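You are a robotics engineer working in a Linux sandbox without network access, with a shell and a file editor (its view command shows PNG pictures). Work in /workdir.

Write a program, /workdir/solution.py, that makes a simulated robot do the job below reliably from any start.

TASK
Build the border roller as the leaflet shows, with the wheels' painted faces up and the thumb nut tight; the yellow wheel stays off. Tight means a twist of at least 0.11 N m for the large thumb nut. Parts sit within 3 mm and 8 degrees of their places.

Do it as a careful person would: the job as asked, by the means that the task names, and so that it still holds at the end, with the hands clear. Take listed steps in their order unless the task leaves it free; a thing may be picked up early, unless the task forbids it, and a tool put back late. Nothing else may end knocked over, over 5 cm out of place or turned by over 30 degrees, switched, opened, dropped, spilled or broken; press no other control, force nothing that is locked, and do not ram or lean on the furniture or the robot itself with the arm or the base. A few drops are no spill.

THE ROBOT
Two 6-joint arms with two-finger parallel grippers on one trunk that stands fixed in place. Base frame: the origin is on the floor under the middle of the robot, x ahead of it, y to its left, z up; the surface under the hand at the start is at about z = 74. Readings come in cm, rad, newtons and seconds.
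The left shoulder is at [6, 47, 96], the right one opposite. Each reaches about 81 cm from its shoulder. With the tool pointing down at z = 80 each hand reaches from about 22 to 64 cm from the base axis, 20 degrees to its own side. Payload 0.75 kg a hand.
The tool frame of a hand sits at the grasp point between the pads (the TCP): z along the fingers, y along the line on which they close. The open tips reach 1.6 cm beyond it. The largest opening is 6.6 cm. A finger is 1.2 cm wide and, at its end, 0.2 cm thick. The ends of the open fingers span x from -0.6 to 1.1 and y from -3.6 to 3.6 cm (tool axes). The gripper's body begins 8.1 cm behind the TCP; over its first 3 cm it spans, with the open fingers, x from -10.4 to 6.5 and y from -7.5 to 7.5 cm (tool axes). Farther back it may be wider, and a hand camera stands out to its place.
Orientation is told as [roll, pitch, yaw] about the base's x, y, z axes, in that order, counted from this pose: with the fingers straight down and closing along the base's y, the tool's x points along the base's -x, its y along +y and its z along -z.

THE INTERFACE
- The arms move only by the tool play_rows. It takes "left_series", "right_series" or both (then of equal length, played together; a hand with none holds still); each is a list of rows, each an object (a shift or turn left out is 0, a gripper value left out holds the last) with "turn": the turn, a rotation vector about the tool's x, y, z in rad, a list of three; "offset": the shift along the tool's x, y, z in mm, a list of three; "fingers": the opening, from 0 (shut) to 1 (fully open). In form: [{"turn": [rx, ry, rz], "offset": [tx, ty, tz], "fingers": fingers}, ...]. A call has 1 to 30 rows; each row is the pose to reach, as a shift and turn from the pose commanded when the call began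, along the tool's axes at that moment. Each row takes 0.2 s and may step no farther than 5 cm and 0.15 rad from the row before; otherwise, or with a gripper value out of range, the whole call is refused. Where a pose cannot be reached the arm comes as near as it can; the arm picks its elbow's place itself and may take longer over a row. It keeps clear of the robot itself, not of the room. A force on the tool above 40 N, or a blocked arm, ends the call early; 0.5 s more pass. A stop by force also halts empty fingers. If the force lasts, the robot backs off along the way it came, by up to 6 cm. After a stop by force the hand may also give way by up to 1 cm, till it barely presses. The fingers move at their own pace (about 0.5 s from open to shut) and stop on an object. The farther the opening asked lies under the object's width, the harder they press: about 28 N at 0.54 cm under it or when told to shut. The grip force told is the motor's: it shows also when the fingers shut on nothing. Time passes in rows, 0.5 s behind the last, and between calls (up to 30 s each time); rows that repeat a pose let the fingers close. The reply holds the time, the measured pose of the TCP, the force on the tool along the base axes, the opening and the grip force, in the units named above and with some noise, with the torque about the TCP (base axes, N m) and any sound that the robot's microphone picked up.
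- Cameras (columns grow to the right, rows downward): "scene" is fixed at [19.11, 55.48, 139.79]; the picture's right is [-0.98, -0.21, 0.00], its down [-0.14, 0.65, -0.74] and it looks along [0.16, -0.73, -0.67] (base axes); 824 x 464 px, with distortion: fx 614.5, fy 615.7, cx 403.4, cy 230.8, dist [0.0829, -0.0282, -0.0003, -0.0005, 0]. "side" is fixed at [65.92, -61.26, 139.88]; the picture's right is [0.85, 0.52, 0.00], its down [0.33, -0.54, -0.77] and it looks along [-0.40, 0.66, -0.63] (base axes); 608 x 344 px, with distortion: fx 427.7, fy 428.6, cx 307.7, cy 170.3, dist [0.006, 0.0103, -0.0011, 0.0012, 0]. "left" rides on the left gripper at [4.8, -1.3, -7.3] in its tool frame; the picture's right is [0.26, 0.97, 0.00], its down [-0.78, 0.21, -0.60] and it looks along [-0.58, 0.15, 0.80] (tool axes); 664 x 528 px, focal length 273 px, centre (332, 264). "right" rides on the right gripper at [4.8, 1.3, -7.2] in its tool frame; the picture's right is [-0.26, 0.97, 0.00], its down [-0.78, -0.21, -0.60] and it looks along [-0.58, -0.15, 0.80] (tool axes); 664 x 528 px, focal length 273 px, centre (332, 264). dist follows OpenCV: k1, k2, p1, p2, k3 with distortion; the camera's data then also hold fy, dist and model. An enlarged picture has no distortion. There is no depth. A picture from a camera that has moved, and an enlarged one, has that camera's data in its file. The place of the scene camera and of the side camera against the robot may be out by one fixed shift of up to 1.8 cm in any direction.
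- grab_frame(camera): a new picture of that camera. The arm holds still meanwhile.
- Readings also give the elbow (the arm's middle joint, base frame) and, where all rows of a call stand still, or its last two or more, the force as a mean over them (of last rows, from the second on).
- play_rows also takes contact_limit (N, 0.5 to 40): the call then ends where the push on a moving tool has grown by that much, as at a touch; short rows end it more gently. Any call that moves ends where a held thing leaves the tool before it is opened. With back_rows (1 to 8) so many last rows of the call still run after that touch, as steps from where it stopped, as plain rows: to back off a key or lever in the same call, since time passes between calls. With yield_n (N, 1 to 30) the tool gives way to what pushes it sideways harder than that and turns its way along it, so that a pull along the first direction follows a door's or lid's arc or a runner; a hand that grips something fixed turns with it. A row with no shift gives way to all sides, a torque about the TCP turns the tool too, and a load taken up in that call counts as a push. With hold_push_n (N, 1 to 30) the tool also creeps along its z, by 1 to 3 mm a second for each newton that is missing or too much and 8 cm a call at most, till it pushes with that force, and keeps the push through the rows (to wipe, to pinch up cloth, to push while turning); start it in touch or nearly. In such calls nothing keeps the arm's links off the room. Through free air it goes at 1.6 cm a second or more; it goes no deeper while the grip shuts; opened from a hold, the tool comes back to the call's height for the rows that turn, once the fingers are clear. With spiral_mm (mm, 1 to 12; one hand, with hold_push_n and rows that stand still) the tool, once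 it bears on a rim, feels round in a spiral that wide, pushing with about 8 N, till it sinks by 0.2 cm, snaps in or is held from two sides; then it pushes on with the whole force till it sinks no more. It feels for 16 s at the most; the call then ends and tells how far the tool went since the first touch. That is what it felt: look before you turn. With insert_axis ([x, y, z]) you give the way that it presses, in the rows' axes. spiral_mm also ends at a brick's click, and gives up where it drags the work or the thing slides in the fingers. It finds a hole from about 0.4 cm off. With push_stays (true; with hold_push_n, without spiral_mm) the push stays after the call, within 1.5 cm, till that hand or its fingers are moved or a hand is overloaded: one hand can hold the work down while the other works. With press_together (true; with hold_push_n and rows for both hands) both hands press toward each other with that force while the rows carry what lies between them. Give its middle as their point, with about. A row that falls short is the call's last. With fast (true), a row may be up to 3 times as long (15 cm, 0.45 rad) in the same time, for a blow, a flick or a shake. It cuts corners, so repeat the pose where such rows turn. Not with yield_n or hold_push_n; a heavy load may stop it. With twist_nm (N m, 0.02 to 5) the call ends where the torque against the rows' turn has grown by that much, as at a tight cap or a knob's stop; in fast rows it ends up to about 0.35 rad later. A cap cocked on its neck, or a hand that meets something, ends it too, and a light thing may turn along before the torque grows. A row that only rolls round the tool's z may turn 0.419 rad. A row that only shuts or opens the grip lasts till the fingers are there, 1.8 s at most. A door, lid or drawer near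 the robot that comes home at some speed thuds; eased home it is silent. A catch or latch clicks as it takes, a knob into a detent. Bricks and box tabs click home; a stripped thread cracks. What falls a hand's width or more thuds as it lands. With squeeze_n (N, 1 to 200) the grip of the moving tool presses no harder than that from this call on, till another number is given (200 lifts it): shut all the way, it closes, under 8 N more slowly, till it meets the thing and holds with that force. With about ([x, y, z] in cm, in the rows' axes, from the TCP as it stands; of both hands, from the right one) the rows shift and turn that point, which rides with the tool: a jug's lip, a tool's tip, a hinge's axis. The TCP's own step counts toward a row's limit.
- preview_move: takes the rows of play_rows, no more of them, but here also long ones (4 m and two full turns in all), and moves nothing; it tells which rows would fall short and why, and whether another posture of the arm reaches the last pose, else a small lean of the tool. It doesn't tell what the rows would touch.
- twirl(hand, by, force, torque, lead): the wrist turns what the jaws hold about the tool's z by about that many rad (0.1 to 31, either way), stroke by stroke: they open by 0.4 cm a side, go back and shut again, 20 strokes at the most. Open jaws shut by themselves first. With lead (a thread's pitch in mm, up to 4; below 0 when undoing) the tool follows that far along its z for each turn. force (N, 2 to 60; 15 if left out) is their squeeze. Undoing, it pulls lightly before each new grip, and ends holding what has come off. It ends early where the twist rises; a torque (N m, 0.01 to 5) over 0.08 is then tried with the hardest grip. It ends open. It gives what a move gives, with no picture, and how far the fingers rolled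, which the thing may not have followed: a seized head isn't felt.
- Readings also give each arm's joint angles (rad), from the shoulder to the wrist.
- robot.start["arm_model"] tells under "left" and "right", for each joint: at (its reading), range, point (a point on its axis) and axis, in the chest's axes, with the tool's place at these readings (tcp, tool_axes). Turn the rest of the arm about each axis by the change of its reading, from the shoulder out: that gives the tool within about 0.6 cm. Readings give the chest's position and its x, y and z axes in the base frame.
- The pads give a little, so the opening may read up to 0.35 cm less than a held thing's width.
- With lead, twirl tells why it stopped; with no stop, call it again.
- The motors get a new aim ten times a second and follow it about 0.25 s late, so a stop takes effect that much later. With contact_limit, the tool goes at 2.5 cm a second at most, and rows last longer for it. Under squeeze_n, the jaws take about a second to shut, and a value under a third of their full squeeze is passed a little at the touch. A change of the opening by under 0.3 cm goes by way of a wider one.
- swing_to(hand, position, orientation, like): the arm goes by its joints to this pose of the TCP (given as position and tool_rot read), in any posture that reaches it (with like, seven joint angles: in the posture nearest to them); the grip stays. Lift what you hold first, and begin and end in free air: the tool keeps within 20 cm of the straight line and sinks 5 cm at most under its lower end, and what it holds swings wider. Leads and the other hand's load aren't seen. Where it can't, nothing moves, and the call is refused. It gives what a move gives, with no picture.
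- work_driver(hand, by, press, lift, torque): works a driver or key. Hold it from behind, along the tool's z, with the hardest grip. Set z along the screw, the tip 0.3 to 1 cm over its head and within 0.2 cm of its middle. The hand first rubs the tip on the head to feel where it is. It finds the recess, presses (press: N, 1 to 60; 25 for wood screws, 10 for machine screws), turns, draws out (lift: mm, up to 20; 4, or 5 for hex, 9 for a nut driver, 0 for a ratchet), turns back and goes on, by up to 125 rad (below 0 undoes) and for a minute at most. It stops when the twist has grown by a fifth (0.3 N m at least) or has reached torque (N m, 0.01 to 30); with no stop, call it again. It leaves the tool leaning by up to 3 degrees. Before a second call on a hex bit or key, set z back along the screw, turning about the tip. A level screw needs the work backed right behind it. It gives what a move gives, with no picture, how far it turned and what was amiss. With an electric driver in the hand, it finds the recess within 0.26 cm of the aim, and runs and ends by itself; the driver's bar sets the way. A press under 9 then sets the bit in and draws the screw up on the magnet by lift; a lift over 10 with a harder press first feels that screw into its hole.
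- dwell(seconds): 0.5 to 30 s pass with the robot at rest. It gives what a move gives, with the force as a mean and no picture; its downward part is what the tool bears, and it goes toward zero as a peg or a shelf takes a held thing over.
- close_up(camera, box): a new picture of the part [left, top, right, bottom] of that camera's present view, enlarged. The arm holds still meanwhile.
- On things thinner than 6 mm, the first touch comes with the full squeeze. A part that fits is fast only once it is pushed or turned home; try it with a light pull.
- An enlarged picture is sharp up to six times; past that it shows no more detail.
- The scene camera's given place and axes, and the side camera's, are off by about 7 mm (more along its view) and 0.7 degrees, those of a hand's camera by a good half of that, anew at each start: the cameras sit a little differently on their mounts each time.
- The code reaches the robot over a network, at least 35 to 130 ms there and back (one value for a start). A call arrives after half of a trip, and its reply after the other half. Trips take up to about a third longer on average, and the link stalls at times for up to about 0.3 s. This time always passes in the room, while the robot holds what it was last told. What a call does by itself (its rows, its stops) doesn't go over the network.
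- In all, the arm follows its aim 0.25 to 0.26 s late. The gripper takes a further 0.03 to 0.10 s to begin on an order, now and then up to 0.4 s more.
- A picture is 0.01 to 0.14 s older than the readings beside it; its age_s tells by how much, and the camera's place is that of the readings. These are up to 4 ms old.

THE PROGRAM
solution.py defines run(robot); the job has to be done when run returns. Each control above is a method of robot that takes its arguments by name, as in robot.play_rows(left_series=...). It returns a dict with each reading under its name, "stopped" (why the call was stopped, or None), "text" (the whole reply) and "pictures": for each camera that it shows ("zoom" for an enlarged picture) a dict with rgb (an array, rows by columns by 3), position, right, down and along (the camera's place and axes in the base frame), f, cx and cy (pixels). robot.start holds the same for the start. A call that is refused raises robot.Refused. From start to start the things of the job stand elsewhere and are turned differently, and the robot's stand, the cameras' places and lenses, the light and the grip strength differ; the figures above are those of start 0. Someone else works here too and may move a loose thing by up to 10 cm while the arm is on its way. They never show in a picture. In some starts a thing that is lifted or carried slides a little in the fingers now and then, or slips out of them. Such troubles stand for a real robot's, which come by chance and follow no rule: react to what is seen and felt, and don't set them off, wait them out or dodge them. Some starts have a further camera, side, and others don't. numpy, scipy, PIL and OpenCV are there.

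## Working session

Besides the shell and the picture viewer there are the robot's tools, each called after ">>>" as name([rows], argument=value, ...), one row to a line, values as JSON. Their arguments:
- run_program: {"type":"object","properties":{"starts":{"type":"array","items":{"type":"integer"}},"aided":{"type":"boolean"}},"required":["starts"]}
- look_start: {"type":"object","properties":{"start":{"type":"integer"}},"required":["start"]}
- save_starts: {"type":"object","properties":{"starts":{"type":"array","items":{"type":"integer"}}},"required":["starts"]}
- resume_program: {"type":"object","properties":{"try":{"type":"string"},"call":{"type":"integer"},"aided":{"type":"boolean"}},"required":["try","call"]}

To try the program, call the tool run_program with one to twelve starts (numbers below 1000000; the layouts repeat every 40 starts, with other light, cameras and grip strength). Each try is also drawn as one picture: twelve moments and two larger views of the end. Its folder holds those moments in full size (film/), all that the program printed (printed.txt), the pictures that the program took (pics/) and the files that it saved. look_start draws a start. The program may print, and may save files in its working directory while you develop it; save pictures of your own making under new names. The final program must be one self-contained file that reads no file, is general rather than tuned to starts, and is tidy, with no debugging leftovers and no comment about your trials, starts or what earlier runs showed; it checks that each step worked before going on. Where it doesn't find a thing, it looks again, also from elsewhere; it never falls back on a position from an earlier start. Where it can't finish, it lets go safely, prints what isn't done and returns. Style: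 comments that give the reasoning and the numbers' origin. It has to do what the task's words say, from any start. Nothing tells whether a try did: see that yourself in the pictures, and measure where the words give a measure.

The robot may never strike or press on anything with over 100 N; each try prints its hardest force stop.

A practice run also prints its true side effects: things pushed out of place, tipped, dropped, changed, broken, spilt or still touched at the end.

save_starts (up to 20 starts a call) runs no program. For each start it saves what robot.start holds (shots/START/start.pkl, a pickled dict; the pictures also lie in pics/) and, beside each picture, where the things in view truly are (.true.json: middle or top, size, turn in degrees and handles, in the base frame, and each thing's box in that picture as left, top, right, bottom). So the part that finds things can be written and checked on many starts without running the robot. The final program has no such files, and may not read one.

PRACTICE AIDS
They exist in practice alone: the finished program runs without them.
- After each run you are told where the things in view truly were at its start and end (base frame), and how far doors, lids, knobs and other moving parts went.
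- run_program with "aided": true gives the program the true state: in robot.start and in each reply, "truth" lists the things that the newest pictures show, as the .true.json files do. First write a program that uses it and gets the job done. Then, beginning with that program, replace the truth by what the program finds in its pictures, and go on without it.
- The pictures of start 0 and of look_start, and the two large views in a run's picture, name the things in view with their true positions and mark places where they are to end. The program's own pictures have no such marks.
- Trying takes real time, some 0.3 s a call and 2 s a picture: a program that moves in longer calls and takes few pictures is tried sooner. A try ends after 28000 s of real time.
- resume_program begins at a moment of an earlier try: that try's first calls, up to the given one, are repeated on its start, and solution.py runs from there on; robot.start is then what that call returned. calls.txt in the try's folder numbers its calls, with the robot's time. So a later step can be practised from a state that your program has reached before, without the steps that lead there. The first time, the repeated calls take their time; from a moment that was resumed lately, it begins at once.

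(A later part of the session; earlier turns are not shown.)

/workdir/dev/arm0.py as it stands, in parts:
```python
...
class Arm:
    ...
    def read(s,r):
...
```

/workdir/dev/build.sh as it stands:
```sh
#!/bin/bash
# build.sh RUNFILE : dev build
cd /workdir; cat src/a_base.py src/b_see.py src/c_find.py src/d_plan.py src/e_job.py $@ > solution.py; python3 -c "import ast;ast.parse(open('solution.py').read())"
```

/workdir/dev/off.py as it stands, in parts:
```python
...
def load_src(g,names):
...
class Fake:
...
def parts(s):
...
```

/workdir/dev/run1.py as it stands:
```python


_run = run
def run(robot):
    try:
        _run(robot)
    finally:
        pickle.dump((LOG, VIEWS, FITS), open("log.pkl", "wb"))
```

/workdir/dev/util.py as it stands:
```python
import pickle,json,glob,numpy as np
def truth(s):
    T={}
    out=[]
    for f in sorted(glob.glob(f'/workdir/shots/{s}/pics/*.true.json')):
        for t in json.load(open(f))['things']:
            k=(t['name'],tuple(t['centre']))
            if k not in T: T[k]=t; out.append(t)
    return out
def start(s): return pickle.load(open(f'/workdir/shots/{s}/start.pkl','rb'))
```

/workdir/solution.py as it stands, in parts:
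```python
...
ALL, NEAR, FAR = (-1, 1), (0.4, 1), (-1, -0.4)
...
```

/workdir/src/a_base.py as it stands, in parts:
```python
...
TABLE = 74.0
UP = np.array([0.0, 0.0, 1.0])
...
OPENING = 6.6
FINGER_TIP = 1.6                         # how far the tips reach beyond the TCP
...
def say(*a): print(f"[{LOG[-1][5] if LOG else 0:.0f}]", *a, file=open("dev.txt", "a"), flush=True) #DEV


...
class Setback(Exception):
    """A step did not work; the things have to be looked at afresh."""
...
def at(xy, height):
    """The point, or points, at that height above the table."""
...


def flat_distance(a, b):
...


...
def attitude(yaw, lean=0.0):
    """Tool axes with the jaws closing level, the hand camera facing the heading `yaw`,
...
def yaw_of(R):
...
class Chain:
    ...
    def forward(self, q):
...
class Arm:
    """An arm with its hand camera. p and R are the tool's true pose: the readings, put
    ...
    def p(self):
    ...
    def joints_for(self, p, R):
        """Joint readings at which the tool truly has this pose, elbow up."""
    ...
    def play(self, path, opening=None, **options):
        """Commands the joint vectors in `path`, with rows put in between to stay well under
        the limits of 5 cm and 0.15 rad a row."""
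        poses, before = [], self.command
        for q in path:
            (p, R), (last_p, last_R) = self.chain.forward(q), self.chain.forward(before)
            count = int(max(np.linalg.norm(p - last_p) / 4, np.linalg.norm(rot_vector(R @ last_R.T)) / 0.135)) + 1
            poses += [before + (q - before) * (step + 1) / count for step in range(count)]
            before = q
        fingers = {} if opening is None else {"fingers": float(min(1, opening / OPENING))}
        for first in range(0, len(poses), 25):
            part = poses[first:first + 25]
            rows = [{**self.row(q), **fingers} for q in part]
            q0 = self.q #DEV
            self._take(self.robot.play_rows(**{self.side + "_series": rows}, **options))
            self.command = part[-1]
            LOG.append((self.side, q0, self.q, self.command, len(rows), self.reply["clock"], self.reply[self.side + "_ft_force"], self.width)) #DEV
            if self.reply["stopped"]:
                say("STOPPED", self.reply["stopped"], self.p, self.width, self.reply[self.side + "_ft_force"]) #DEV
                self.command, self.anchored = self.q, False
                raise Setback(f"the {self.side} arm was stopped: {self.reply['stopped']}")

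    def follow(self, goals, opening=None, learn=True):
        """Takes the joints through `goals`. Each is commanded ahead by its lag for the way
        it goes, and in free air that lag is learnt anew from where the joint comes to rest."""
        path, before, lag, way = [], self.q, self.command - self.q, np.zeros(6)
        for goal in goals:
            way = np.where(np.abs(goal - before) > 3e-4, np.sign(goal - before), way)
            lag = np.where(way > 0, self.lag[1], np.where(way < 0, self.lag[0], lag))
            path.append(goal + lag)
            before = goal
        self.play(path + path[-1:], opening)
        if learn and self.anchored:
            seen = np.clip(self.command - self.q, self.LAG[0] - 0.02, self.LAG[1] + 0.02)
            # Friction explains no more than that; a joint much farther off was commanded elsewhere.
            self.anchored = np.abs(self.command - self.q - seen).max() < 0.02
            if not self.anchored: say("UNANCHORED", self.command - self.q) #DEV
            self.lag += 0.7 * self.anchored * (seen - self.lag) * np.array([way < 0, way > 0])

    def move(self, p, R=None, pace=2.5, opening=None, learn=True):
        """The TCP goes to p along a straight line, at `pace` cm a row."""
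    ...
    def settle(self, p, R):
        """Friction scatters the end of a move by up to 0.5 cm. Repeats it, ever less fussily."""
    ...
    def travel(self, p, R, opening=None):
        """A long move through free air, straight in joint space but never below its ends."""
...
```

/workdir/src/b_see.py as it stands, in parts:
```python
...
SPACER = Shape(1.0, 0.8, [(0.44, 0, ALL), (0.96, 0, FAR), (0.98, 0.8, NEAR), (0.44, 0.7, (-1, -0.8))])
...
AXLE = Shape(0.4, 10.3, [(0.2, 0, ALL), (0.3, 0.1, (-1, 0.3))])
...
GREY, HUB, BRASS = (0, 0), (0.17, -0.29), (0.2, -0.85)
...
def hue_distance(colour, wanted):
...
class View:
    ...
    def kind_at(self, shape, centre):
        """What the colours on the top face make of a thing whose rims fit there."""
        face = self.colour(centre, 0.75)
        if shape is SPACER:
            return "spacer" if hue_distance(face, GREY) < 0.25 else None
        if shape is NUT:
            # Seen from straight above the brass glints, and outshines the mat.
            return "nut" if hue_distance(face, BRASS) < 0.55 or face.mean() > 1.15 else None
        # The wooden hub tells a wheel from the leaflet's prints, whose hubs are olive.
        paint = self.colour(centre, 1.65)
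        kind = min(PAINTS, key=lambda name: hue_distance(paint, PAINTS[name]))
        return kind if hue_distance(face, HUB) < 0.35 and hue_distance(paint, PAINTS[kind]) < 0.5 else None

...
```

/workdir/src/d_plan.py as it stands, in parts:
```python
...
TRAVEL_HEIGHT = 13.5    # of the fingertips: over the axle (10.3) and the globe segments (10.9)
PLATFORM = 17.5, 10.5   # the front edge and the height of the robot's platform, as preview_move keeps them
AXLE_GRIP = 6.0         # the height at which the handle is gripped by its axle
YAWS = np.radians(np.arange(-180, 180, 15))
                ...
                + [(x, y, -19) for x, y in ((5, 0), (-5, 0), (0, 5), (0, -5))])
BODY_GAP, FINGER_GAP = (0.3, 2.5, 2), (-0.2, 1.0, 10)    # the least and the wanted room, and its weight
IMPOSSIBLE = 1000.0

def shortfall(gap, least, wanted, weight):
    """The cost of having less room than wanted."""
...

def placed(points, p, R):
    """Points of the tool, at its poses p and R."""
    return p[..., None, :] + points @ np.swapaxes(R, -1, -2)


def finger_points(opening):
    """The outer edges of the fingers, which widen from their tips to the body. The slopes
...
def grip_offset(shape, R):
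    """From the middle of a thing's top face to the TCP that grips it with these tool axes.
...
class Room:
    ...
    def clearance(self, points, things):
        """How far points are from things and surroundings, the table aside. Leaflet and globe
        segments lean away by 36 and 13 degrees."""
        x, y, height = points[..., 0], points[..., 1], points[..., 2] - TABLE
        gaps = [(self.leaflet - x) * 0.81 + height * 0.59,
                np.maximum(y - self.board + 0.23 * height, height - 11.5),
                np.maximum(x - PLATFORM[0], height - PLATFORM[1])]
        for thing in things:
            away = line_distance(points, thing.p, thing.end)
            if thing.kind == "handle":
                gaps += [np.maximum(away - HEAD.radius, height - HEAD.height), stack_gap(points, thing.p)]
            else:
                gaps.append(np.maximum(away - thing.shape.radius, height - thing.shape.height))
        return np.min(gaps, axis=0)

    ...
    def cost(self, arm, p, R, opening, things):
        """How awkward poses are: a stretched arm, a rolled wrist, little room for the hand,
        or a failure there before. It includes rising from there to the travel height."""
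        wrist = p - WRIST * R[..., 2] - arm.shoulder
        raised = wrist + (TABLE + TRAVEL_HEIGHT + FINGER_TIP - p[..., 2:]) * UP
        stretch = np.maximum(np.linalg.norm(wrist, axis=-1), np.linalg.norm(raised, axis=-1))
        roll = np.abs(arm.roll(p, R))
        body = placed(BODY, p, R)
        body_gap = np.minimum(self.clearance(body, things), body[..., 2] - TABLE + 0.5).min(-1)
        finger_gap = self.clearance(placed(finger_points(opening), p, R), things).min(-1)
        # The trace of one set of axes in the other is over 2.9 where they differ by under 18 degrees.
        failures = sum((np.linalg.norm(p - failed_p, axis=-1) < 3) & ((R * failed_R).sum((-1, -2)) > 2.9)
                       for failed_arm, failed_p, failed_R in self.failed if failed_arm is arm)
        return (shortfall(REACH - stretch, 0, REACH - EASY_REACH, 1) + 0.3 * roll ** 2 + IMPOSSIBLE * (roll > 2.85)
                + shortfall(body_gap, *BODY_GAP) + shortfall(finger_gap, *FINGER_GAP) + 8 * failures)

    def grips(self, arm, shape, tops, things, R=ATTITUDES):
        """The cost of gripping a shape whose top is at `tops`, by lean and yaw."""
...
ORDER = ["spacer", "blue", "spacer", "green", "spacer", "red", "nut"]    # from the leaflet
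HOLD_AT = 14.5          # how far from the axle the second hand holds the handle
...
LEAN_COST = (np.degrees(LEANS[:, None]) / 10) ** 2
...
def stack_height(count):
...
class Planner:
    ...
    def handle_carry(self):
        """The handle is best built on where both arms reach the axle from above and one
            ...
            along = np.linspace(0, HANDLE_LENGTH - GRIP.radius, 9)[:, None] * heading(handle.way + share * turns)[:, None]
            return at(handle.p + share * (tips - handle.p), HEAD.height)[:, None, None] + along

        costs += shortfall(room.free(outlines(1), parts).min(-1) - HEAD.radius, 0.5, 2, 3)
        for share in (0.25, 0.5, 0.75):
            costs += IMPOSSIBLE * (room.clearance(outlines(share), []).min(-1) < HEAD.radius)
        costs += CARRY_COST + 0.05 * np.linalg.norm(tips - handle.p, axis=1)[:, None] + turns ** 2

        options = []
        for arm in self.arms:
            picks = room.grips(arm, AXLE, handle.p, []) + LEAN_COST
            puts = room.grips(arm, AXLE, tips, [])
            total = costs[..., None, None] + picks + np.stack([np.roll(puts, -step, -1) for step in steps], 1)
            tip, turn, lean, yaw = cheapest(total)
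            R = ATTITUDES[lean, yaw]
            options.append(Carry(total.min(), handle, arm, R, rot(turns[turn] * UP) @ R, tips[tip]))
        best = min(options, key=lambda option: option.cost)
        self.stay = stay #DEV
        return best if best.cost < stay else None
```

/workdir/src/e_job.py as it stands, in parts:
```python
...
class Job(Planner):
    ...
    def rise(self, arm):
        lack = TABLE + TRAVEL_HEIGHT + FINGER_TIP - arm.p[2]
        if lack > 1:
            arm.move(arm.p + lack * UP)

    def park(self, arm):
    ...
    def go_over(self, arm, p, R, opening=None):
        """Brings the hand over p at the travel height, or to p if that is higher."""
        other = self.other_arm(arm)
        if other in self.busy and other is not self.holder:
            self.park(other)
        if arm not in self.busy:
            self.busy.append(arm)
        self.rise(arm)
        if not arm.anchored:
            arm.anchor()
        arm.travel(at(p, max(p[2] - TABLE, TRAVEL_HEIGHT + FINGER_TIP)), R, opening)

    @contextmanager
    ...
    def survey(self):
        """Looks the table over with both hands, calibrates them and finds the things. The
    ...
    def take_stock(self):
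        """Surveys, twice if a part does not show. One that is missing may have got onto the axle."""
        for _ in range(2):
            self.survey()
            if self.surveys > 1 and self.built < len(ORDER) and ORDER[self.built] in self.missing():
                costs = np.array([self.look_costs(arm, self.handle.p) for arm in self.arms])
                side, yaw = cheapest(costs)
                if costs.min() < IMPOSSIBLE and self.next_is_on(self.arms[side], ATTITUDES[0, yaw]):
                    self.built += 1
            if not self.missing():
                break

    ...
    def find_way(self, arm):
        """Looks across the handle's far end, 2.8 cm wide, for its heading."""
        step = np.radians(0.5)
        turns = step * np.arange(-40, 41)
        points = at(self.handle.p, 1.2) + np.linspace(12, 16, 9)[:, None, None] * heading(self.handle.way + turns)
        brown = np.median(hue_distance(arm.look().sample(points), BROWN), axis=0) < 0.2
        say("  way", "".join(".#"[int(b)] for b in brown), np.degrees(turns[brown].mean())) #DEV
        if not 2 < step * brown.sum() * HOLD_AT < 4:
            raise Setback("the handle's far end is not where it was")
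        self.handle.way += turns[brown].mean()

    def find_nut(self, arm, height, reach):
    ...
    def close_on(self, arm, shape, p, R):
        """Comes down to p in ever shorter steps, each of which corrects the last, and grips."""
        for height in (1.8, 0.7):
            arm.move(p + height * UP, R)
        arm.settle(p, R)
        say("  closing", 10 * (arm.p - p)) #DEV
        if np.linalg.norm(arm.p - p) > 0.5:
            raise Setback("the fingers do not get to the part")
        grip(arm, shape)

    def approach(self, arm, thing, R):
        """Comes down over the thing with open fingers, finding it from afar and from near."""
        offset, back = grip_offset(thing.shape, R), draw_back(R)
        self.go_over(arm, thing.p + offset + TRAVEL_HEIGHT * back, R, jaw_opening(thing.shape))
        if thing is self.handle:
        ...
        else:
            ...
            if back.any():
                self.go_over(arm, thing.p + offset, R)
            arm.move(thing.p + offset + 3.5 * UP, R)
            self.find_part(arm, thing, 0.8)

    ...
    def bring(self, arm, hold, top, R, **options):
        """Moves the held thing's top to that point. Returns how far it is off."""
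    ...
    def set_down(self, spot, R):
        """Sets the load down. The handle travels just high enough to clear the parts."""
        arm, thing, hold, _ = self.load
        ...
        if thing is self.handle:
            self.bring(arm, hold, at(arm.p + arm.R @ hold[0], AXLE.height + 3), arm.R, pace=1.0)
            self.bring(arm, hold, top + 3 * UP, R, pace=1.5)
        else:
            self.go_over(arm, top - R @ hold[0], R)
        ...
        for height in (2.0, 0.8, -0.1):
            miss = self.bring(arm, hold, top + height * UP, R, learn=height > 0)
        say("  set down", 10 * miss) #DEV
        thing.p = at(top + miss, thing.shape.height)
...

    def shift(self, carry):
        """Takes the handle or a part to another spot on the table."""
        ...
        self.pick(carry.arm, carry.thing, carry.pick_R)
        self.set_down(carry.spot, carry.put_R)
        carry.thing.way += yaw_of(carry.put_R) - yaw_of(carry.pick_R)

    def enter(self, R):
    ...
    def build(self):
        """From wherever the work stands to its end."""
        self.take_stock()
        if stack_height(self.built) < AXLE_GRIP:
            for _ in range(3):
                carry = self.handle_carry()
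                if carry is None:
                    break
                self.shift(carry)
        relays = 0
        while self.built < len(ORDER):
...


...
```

```bash
cd /workdir; cat > dev/t22.py <<'E'
from off import *
load_src(globals(),['a_base','b_see','c_find','d_plan'])
D={(180,0):20.64,(180,10):19.44,(180,20):18.25,(180,30):17.71,(180,40):17.25,(180,55):16.85,(200,0):21.83,(200,10):20.77,(200,20):19.84,(200,30):18.78,(200,40):18.31,(200,55):17.85,(0,-10):19.24,(0,-20):17.88,(0,-30):17.32,(20,-10):20.64,(20,-20):19.31,(20,-30):18.38,(-90,0):24.89,(-70,0):24.89}
def res(v):
    o=[]
    for (yaw,lean),x in D.items():
        R=attitude(np.radians(yaw),np.radians(lean));p=at((x,0),.8)+grip_offset(SPACER,R)
        P=placed(finger_points(OPENING),p,R);h=P[:,2]-TABLE
        o.append(np.maximum(P[:,0]-v[0]+v[2]*np.maximum(v[1]-h,0),h-10.5).min())
    return np.array(o)
print(res([17.5,0,0]))
for v0 in([17.5,4,.4],[17.5,6,.2],[17.5,3,.6]):
    r=least_squares(res,v0);print(r.x,r.fun,r.fun.std())
print(res([17.5,4,.4]))
E
cd dev; python3 t22.py
```

```text
[-0.46 -0.36 -0.22 -0.77 -1.23 -1.67 -1.31 -1.15 -0.81 -0.87 -1.35 -1.84  0.27 -0.5  -1.07 -0.5  -0.58 -1.19  0.79  0.25]
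[16.96  2.09  1.94] [ 0.08  0.18  0.32  0.07 -0.11 -0.15 -0.77 -0.61 -0.26 -0.27 -0.47 -0.59  0.81  0.2  -0.09  0.04 -0.04 -0.46  1.33  0.79] 0.5087700408097069
[17.11  3.65  0.56] [-0.07  0.02  0.18  0.27  0.27 -0.01 -0.92 -0.77 -0.42 -0.35 -0.23 -0.25  0.66  0.23  0.27 -0.11 -0.2  -0.38  1.18  0.63] 0.47860361876282526
[17.11  3.65  0.56] [-0.07  0.02  0.18  0.27  0.27 -0.01 -0.92 -0.77 -0.42 -0.35 -0.23 -0.25  0.66  0.23  0.27 -0.11 -0.2  -0.38  1.18  0.63] 0.4786036187628253
[-0.46 -0.36 -0.21 -0.11 -0.13 -0.62 -1.31 -1.15 -0.81 -0.73 -0.62 -0.79  0.27 -0.16 -0.11 -0.5  -0.58 -0.77  0.79  0.25]
```

```bash
cd /workdir; cat > dev/t23.py <<'E'
from off import *
import re
load_src(globals(),['a_base','b_see','c_find','d_plan'])
st=start(36);arms=[Arm(Fake(st),h) for h in('left','right')]
A=[];B=[];C=[]
for f in glob.glob('/workdir/runs/02[457]*/dev.txt'):
    L=[l for l in open(f) if 'errors' in l][:2]
    for a,l in zip(arms,L):
        v=np.array(re.findall(r'-?\d+\.\d*',l.split('errors')[1]),float);a.errors=np.r_[v[:6]/57.3,v[6:9]/10,v[9:]/57.3]
        mis=lambda p,R:(a.chain.forward(a.joints_for(p,R))[0]-p)[0]
        ref=mis(at((20,a.sign*12),2),attitude(np.pi,.5));A.append(ref)
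        B+=[mis(at((19,a.sign*y),2),attitude(np.pi,np.radians(l)))-ref for y in(0,10,22) for l in(20,40)]
        C+=[mis(at((26,a.sign*14),2),attitude(-a.sign*np.pi/2,np.radians(28)))-ref]
for x in(A,B,C): print(np.std(x),np.percentile(x,[0,5,50,95,100]))
E
cd dev; python3 t23.py
```

```text
0.255250140058982 [-0.85 -0.46  0.04  0.32  0.48]
0.1374116064577357 [-0.39 -0.22 -0.01  0.22  0.46]
0.49052218947600357 [-1.21 -0.92 -0.07  0.7   1.05]
```

```bash
cd /workdir; grep -h "  way" runs/02[1457]*/dev.txt | awk '{print $3}' | sort | uniq | awk '{n=gsub(/#+/,"&"); if(n!=1) print}'; grep -h "  way" runs/02[1457]*/dev.txt | awk '{s=$3; n=gsub(/#/,"",s); printf "%d(%.1f) ", n, $4}'
```

```text
#######...............#######################....................................
............................#######################............################.#
............................#######################............#.################
............................######################.............###.##############
............................######################.............#.################
............................######################..............#################
............................######################...............################
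............................######################................###############
.............................#######################............#################
.............................#######################................#.########.#.
.............................######################...............#############.#
.............................######################...............#.#############
..............................#######################..............############.#
3(-3.5) 23(-1.0) 23(5.0) 24(-2.2) 23(-2.5) 19(4.0) 23(-0.5) 23(-2.5) 24(1.8) 23(-3.0) 23(-0.5) 30(-7.0) 23(0.5) 23(-0.0) 23(-0.5) 23(-1.0) 24(-1.8) 23(-3.0) 23(-6.0) 23(-1.0) 24(1.2) 24(-0.8) 22(1.2) 24(-10.2) 23(-1.5) 23(9.5) 23(-0.0) 23(-2.5) 23(4.0) 23(-3.0) 23(1.5) 23(-2.0) 23(3.0) 23(1.0) 23(7.5) 23(-0.5) 23(0.5) 24(1.2) 36(6.3) 40(6.5) 40(6.8) 39(6.5) 39(6.6) 37(6.2) 36(6.3) 38(6.4) 33(5.1) 39(6.5) 36(6.2) 40(6.3) 23(-14.5) 23(0.5) 23(-0.0) 
```

```bash
cd /workdir; python3 - <<'E'
def sub(f,*pairs):
    s=open(f).read()
    for old,new in pairs:
        assert s.count(old)==1,(f,old,s.count(old))
        s=s.replace(old,new)
    open(f,'w').write(s)
sub('src/a_base.py',
('''            # Friction explains no more than that; a joint much farther off was commanded elsewhere.
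            self.anchored = np.abs(self.command - self.q - seen).max() < 0.02
            if not self.anchored: say("UNANCHORED", self.command - self.q) #DEV
            self.lag += 0.7 * self.anchored * (seen - self.lag) * np.array([way < 0, way > 0])
''','''            if np.abs(self.command - self.q - seen).max() > 0.02: say("FAR OFF", self.command - self.q) #DEV
            self.lag += 0.7 * (seen - self.lag) * np.array([way < 0, way > 0])
'''),
('''            if self.reply["stopped"]:
                say("STOPPED", self.reply["stopped"], self.p, self.width, self.reply[self.side + "_ft_force"]) #DEV
                self.command, self.anchored = self.q, False
                raise Setback(f"the {self.side} arm was stopped: {self.reply['stopped']}")
''','''            if self.reply["stopped"] or "out of reach" in self.reply["text"]:
                say("STOPPED", self.reply["stopped"], self.p, self.width, self.reply[self.side + "_ft_force"], [l for l in self.reply["text"].split("\\n") if "out of reach" in l]) #DEV
                self.command, self.anchored = self.q, False
                raise Setback(f"the {self.side} arm did not arrive ({self.reply['stopped'] or 'out of reach'})")
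'''))
sub('src/b_see.py',
('''            # Seen from straight above the brass glints, and outshines the mat.
            return "nut" if hue_distance(face, BRASS) < 0.55 or face.mean() > 1.15 else None
''','''            # Seen from straight above the brass glints: it outshines the mat, or is overexposed.
            glints = face[1] > min(1.15, 240 / self.arm.mat_colour[1])
            return "nut" if glints or hue_distance(face, BRASS) < 0.55 else None
'''))
sub('src/d_plan.py',
('''BODY_GAP, FINGER_GAP = (0.3, 2.5, 2), (-0.2, 1.0, 10)    # the least and the wanted room, and its weight
''','''# The least and the wanted room, and the weight of its lack.
BODY_GAP, FINGER_GAP, PLATFORM_GAP = (0.3, 2.5, 2), (-0.2, 1.0, 10), (-1.0, 1.1, 30)
'''),
('''def placed(points, p, R):''','''def platform_gap(points):
    """From points to the robot's platform. Below 4 cm its front recedes, as preview_move shows."""
    x, height = points[..., 0], points[..., 2] - TABLE
    return np.maximum(x - PLATFORM[0] + 0.4 * np.maximum(4 - height, 0), height - PLATFORM[1])


def above(p, height):
    """The point that much above p. Next to the platform the first 3 cm slant out from under it."""
    return p + (min(1, height / 3) * max(0, PLATFORM[0] + 3.5 - p[0]), 0, height)


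def placed(points, p, R):'''),
('''                np.maximum(x - PLATFORM[0], height - PLATFORM[1])]
''','''                platform_gap(points)]
'''),
('''        # The trace of one''','''        # The robot keeps room for wide open jaws by its own readings, which are up to 1 cm out.
        kept_gap = platform_gap(placed(finger_points(OPENING + 3), p, R)).min(-1)
        # The trace of one'''),
('''                + shortfall(body_gap, *BODY_GAP) + shortfall(finger_gap, *FINGER_GAP) + 8 * failures)
''','''                + shortfall(body_gap, *BODY_GAP) + shortfall(finger_gap, *FINGER_GAP)
                + shortfall(kept_gap, *PLATFORM_GAP) + 8 * failures)
'''),
('''        options = []
        for arm in self.arms:
            picks = room.grips(arm, AXLE, handle.p, []) + LEAN_COST
''','''        # Its weight makes the handle pivot between the pads and trail its far end, unless
        # the jaws close along it, to within about 30 degrees.
        askew = 200 * np.maximum(np.abs(np.cos(YAWS - handle.way)) - 0.35, 0) ** 2
        options = []
        for arm in self.arms:
            picks = room.grips(arm, AXLE, handle.p, []) + LEAN_COST + askew
'''))
sub('src/e_job.py',
('''        lack = TABLE + TRAVEL_HEIGHT + FINGER_TIP - arm.p[2]
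        if lack > 1:
            arm.move(arm.p + lack * UP)
''','''        if flat_distance(above(arm.p, 3), arm.p) > 0 and arm.p[2] < TABLE + 5:
            arm.move(above(arm.p, 3))
        lack = TABLE + TRAVEL_HEIGHT + FINGER_TIP - arm.p[2]
        if lack > 1:
            arm.move(arm.p + lack * UP)
'''),
('''        arm.travel(at(p, max(p[2] - TABLE, TRAVEL_HEIGHT + FINGER_TIP)), R, opening)
''','''        arm.travel(above(p, max(0, TABLE + TRAVEL_HEIGHT + FINGER_TIP - p[2])), R, opening)
'''),
('''        if not 2 < step * brown.sum() * HOLD_AT < 4:
            raise Setback("the handle's far end is not where it was")
        self.handle.way += turns[brown].mean()
''','''        # The floor beyond the table's edge is brown too: the stretch nearest the middle counts.
        stretches = ndimage.label(brown)[0]
        across = turns[stretches == stretches[np.argmin(np.abs(turns) + ~brown)]]
        if not 2 < step * len(across) * HOLD_AT < 4:
            raise Setback("the handle's far end is not where it was")
        self.handle.way += across.mean()
'''),
('''            arm.move(p + height * UP, R)
        arm.settle(p, R)
''','''            arm.move(above(p, height), R)
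        arm.settle(p, R)
'''),
('''            arm.move(thing.p + offset + 3.5 * UP, R)
''','''            arm.move(above(thing.p + offset, 3.5), R)
'''),
('''        """Sets the load down. The handle travels just high enough to clear the parts."""''',
 '''        """Sets the load down. The handle travels low, but over the parts even when the arm sags."""'''),
('''AXLE.height + 3), arm.R, pace=1.0)
            self.bring(arm, hold, top + 3 * UP, R, pace=1.5)
''','''AXLE.height + 4.5), arm.R, pace=1.0)
            self.bring(arm, hold, top + 4.5 * UP, R, pace=1.5)
'''),
('''            miss = self.bring(arm, hold, top + height * UP, R, learn=height > 0)
''','''            miss = self.bring(arm, hold, above(top, height), R, learn=height > 0)
'''),
('''        self.set_down(carry.spot, carry.put_R)
        carry.thing.way += yaw_of(carry.put_R) - yaw_of(carry.pick_R)
''','''        self.set_down(carry.spot, carry.put_R)
'''),
('''        self.take_stock()
        if stack_height(self.built) < AXLE_GRIP:
            for _ in range(3):
                carry = self.handle_carry()
                if carry is None:
                    break
                self.shift(carry)
''','''        self.take_stock()
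        for _ in range(3):
            carry = self.handle_carry() if stack_height(self.built) < AXLE_GRIP else None
            if carry is None:
                break
            self.shift(carry)
            self.take_stock()    # the handle may have turned in the grip, or brushed a part
'''),
('''            self.survey()
            if self.surveys > 1''','''            self.survey()
            if any(part.kind == "nut" for part in self.parts):
                self.built = min(self.built, ORDER.index("nut"))
            if self.surveys > 1'''),
('''        """Surveys, twice if a part does not show. One that is missing may have got onto the axle."""''',
 '''        """Surveys, twice if a part does not show. One that is missing may have got onto the
        axle, and the nut may have come off it."""'''),
)
E
cd dev; (python3 t14.py $(seq 0 19) > t14a.txt 2>&1 &  python3 t14.py $(seq 20 39) > t14b.txt 2>&1; wait); cat t14a.txt t14b.txt | cut -c1-220
```

```text
0 n=8 h=[37. -3.] -156 MOVE(4346>51) r-45/0 to [34.  0.] -81 stay(35) sp:r-10(3) bl:l10(3) sp:r10(7) gr:r0(1) sp:r-20(9) re:l-10(4) nu:l15(13) 6s
1 n=8 h=[37. -1.] -168 MOVE(3364>40) l-90/10 to [26.  2.] -78 stay(24) sp:l0(0) bl:l-10(7) sp:l0(0) gr:r0(2) sp:l15(6) re:l0(0) nu:r20(14) 4s
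2 n=8 h=[34. -5.] 133 MOVE(3612>18) r60/0 to [28.  0.] 88 stay(5) sp:l0(0) bl:l10(2) sp:l-0(0) gr:r-10(3) sp:r0(1) re:l0(0) nu:l0(0) 3s
3 n=8 h=[51. 20.] -175 MOVE(1754>49) l75/0 to [32.  0.] 80 stay(31) sp:l10(3) bl:l0(1) sp:r-10(4) gr:r10(13) sp:r-20(10) re:l-0(1) nu:l15(5) 8s
4 n=8 h=[ 48. -10.] -167 MOVE(1333>64) r90/10 to [ 46. -12.] 148 stay(50) sp:r-10(5) bl>l0(28) bl:r25(14) sp:r15(5) gr:r-0(1) sp>l25(20) sp:r0(0) re:r10(3) nu:r0(1) 20s
5 n=8 h=[44. 20.] 78 MOVE(1586>85) l-30/0 to [34.  2.] 78 MOVE(71>70) r-0/10 to [ 46. -14.] 123 stay(54) sp:r0(2) bl>l0(15) bl:r0(2) sp>l0(14) sp:r0(0) gr:r-10(3) sp:r20(14) re>l0(13) re:r0(0) nu:r10(2) 25s
6 n=8 h=[30.  2.] 79 stay(18) sp:r0(1) bl:r15(9) sp:r0(2) gr:r0(1) sp:r15(10) re:l0(0) nu:r0(1) 2s
7 n=8 h=[ 45. -17.] 151 MOVE(56>45) r75/0 to [30.  2.] 61 stay(22) sp:l0(0) bl:r15(10) sp:r0(1) gr:r0(1) sp:r25(14) re:l15(5) nu:r0(1) 6s
8 n=8 h=[26. -5.] -97 MOVE(2440>24) r-0/-0 to [24.  2.] -67 stay(11) sp:l-10(3) bl:l10(3) sp:r0(2) gr:r0(0) sp:r-10(4) re:l0(1) nu:l10(2) 3s
9 n=8 h=[57. 12.] 178 MOVE(1662>91) l-60/15 to [34.  0.] 58 stay(39) sp:l0(1) bl:l0(1) sp:l0(1) gr:r-28(30) sp:l20(10) re:l10(3) nu:l0(1) 8s
10 n=8 h=[ 47. -10.] -160 MOVE(2364>36) r90/10 to [30. -2.] -85 stay(20) sp:r0(0) bl:l15(9) sp:l15(9) gr:r-0(0) sp:r20(9) re:l0(1) nu:r0(0) 3s
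11 n=8 h=[53.  8.] -179 MOVE(2477>93) l-60/15 to [36.  0.] 76 stay(49) sp:l-10(3) bl:l-10(3) sp:l-10(4) gr:r25(18) sp:l-10(6) re:l-10(3) nu:l25(17) 11s
12 n=8 h=[40.  7.] -143 MOVE(1069>25) l-75/0 to [28.  2.] -38 stay(8) sp:l0(0) bl:l10(3) sp:l0(0) gr:r0(1) sp:r-10(5) re:l0(0) nu:l0(0) 3s
13 n=8 h=[26.  4.] -10 MOVE(1110>25) l-90/0 to [26.  2.] -40 stay(12) sp:l0(0) bl:l10(2) sp:l0(0) gr:r0(3) sp:r-10(3) re:l20(8) nu:l0(0) 3s
14 n=8 h=[54. -2.] -168 MOVE(1297>66) l-75/40 to [32.  0.] -63 stay(18) sp:r0(1) bl:l20(13) sp:l-10(5) gr:r0(1) sp:l15(5) re:l0(1) nu:l0(3) 9s
15 n=8 h=[36.  7.] -75 MOVE(67>44) l-0/-0 to [34.  0.] -45 stay(28) sp:l0(1) bl:l15(7) sp:l0(2) gr:r15(6) sp:l15(6) re:l25(14) nu:r0(1) 5s
16 n=8 h=[49. -2.] -152 MOVE(1210>49) l-60/30 to [30. -2.] -92 stay(20) sp:r-0(0) bl:l20(11) sp:r0(0) gr:r0(0) sp:l15(7) re:l0(1) nu:r-10(8) 3s
17 n=8 h=[39.  8.] -159 MOVE(1147>50) l-90/0 to [26.  4.] -39 stay(32) sp:l0(0) bl:l0(0) sp:l0(0) gr:r0(9) sp:l-10(8) re:l0(2) nu:r-10(8) 3s
18 n=8 h=[36. -3.] -165 MOVE(4699>37) r90/0 to [26.  0.] -75 stay(20) sp:r0(1) bl:r15(5) sp:r-10(5) gr:l0(2) sp:r20(15) re:l0(2) nu:l0(0) 6s
19 n=8 h=[40. -0.] -160 MOVE(2167>30) l-60/10 to [26.  0.] -85 stay(13) sp:r0(1) bl:l20(11) sp:l10(3) gr:r0(0) sp:l-10(3) re:l-0(2) nu:l0(0) 3s
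20 n=8 h=[39.  0.] 151 MOVE(1168>28) r75/10 to [24.  4.] 76 stay(10) sp:l-10(3) bl:l15(6) sp:l0(1) gr:r-10(4) sp:r0(1) re:l0(0) nu:l0(0) 3s
21 n=8 h=[46.  4.] -170 MOVE(1138>67) l-75/15 to [30.  4.] -80 MOVE(49>42) l-150/0 to [30.  0.] 40 stay(25) sp:r0(0) bl:l0(0) sp:r0(2) gr:l25(18) sp:r-10(12) re:l0(0) nu:l0(0) 12s
22 n=8 h=[39. -1.] -155 MOVE(3219>38) r-75/-10 to [26. -2.] -50 stay(19) sp:l0(0) bl:r20(9) sp:l0(0) gr:r0(0) sp:l15(13) re:l-10(5) nu:l0(0) 6s
23 n=8 h=[37.  3.] -107 MOVE(68>39) l-30/10 to [34.  0.] -107 stay(26) sp:l0(1) bl:l0(1) sp:l0(2) gr:l10(6) sp:l10(11) re:l-0(2) nu:r-10(4) 3s
24 n=8 h=[37.  6.] -161 MOVE(3433>26) l-90/0 to [26.  4.] -86 stay(11) sp:l0(1) bl:l0(0) sp:l-10(3) gr:r0(2) sp:l15(5) re:l0(0) nu:r0(1) 3s
25 n=8 h=[49.  1.] -165 MOVE(1225>56) l-60/25 to [32.  0.] -90 stay(31) sp:l10(3) bl>l35(28) bl:l0(1) sp:r-10(3) gr:l20(13) sp:l-10(3) re:l0(1) nu:l10(3) 12s
26 n=8 h=[45.  5.] -162 MOVE(103>32) l-60/10 to [30.  2.] 93 stay(14) sp:l0(0) bl:l15(7) sp:l0(0) gr:r0(1) sp:r15(7) re:l0(0) nu:r0(2) 3s
27 n=8 h=[34.  4.] 89 MOVE(1115>51) l15/0 to [24.  4.] 44 stay(37) sp:l10(3) bl:r0(1) sp:r-0(1) gr:r0(1) sp:l20(9) re:l-20(17) nu:r30(25) 9s
28 n=8 h=[36.  6.] -148 MOVE(3591>27) l-75/0 to [26.  0.] -28 stay(9) sp:l0(0) bl:l0(1) sp:l0(1) gr:r-0(6) sp:l10(2) re:l0(0) nu:l0(0) 3s
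29 n=8 h=[43.  4.] -141 MOVE(1153>37) l-60/10 to [28.  2.] -81 stay(22) sp:l0(0) bl:l0(0) sp:r-10(4) gr:l0(0) sp:l30(23) re:r0(1) nu:l20(9) 7s
30 n=8 h=[49.  4.] 167 MOVE(1254>68) l-90/20 to [28. -2.] -88 stay(43) sp:r10(4) bl:l0(1) sp:r10(11) gr:r0(0) sp:r-28(25) re:l-0(3) nu:l15(9) 7s
31 n=8 h=[35. -2.] -101 MOVE(1082>62) l-30/10 to [34.  0.] -101 stay(48) sp:r0(2) bl:l-10(3) sp:r15(14) gr:l0(1) sp:l-28(28) re:l0(1) nu:l20(9) 16s
32 n=8 h=[38. 12.] -119 MOVE(1081>50) l-45/0 to [26.  0.] -29 stay(34) sp:l0(0) bl:l15(10) sp:l10(4) gr:r15(6) sp:r-10(9) re:l0(0) nu:l-28(19) 5s
33 n=8 h=[43.  9.] -91 stay(67) sp:l25(15) bl:l10(2) sp>r15(21) sp:l-10(4) gr>r20(28) gr:l15(8) sp>r35(34) sp:l-10(4) re:l-10(4) nu:l10(2) 40s
34 n=8 h=[44.  0.] -172 MOVE(2140>28) l-60/15 to [28.  0.] -82 stay(9) sp:r0(0) bl:l10(4) sp:l10(2) gr:r0(0) sp:l-10(4) re:l0(0) nu:l0(0) 3s
35 n=8 h=[57. -4.] 80 MOVE(2325>85) r15/35 to [ 48. -14.] 110 stay(56) sp:r0(1) bl:r10(2) sp:r0(1) gr:r-0(1) sp:r0(3) re>l25(20) re:r0(0) nu:r-10(3) 6s
36 n=8 h=[36.  5.] -126 MOVE(1208>123) l-45/0 to [26.  2.] -81 stay(110) sp:r0(1) bl:l15(6) sp:r20(16) gr:r0(1) sp:l30(23) re:l0(2) nu>r40(87) nu:r0(0) 20s
37 n=8 h=[53. 15.] -145 MOVE(132>71) l-60/10 to [40. 12.] -70 stay(53) sp:l0(0) bl:l0(0) sp:l0(0) gr:l-20(16) sp:l20(9) re:l10(2) nu:l15(6) 6s
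38 n=8 h=[41. 18.] -90 stay(54) sp:l10(8) bl:l15(7) sp>r0(13) sp:l0(0) gr>r-10(15) gr:l0(1) sp>r0(13) sp:l0(0) re:l15(6) nu:l0(0) 16s
39 n=8 h=[42.  4.] -167 MOVE(1111>32) l-90/10 to [26.  0.] -77 stay(15) sp:l0(0) bl:l0(1) sp:l0(0) gr:r0(0) sp:r25(17) re:l20(8) nu:l0(0) 7s
```

```bash
cd /workdir; dev/build.sh dev/run1.py; cp solution.py dev/sol_030.py; cat > dev/sum.sh <<'E'
#!/bin/bash
# sum.sh RUN : notable events of each try
for d in /workdir/runs/$1_start*; do echo "== $(basename $d) $(grep -c survey $d/dev.txt) surveys; way $(grep '  way' $d/dev.txt | awk '{printf "%.1f ", $4}'); twist $(grep TWIST $d/dev.txt | awk '{printf "%s ", $3}')"; grep "SHIFT\|SETBACK\|TROUBLE\|STOPPED\|FAR OFF\|shy" $d/dev.txt | cut -c1-${2:-170} | head -${3:-12}; done
E
chmod +x dev/sum.sh
```

```text
(no output)
```

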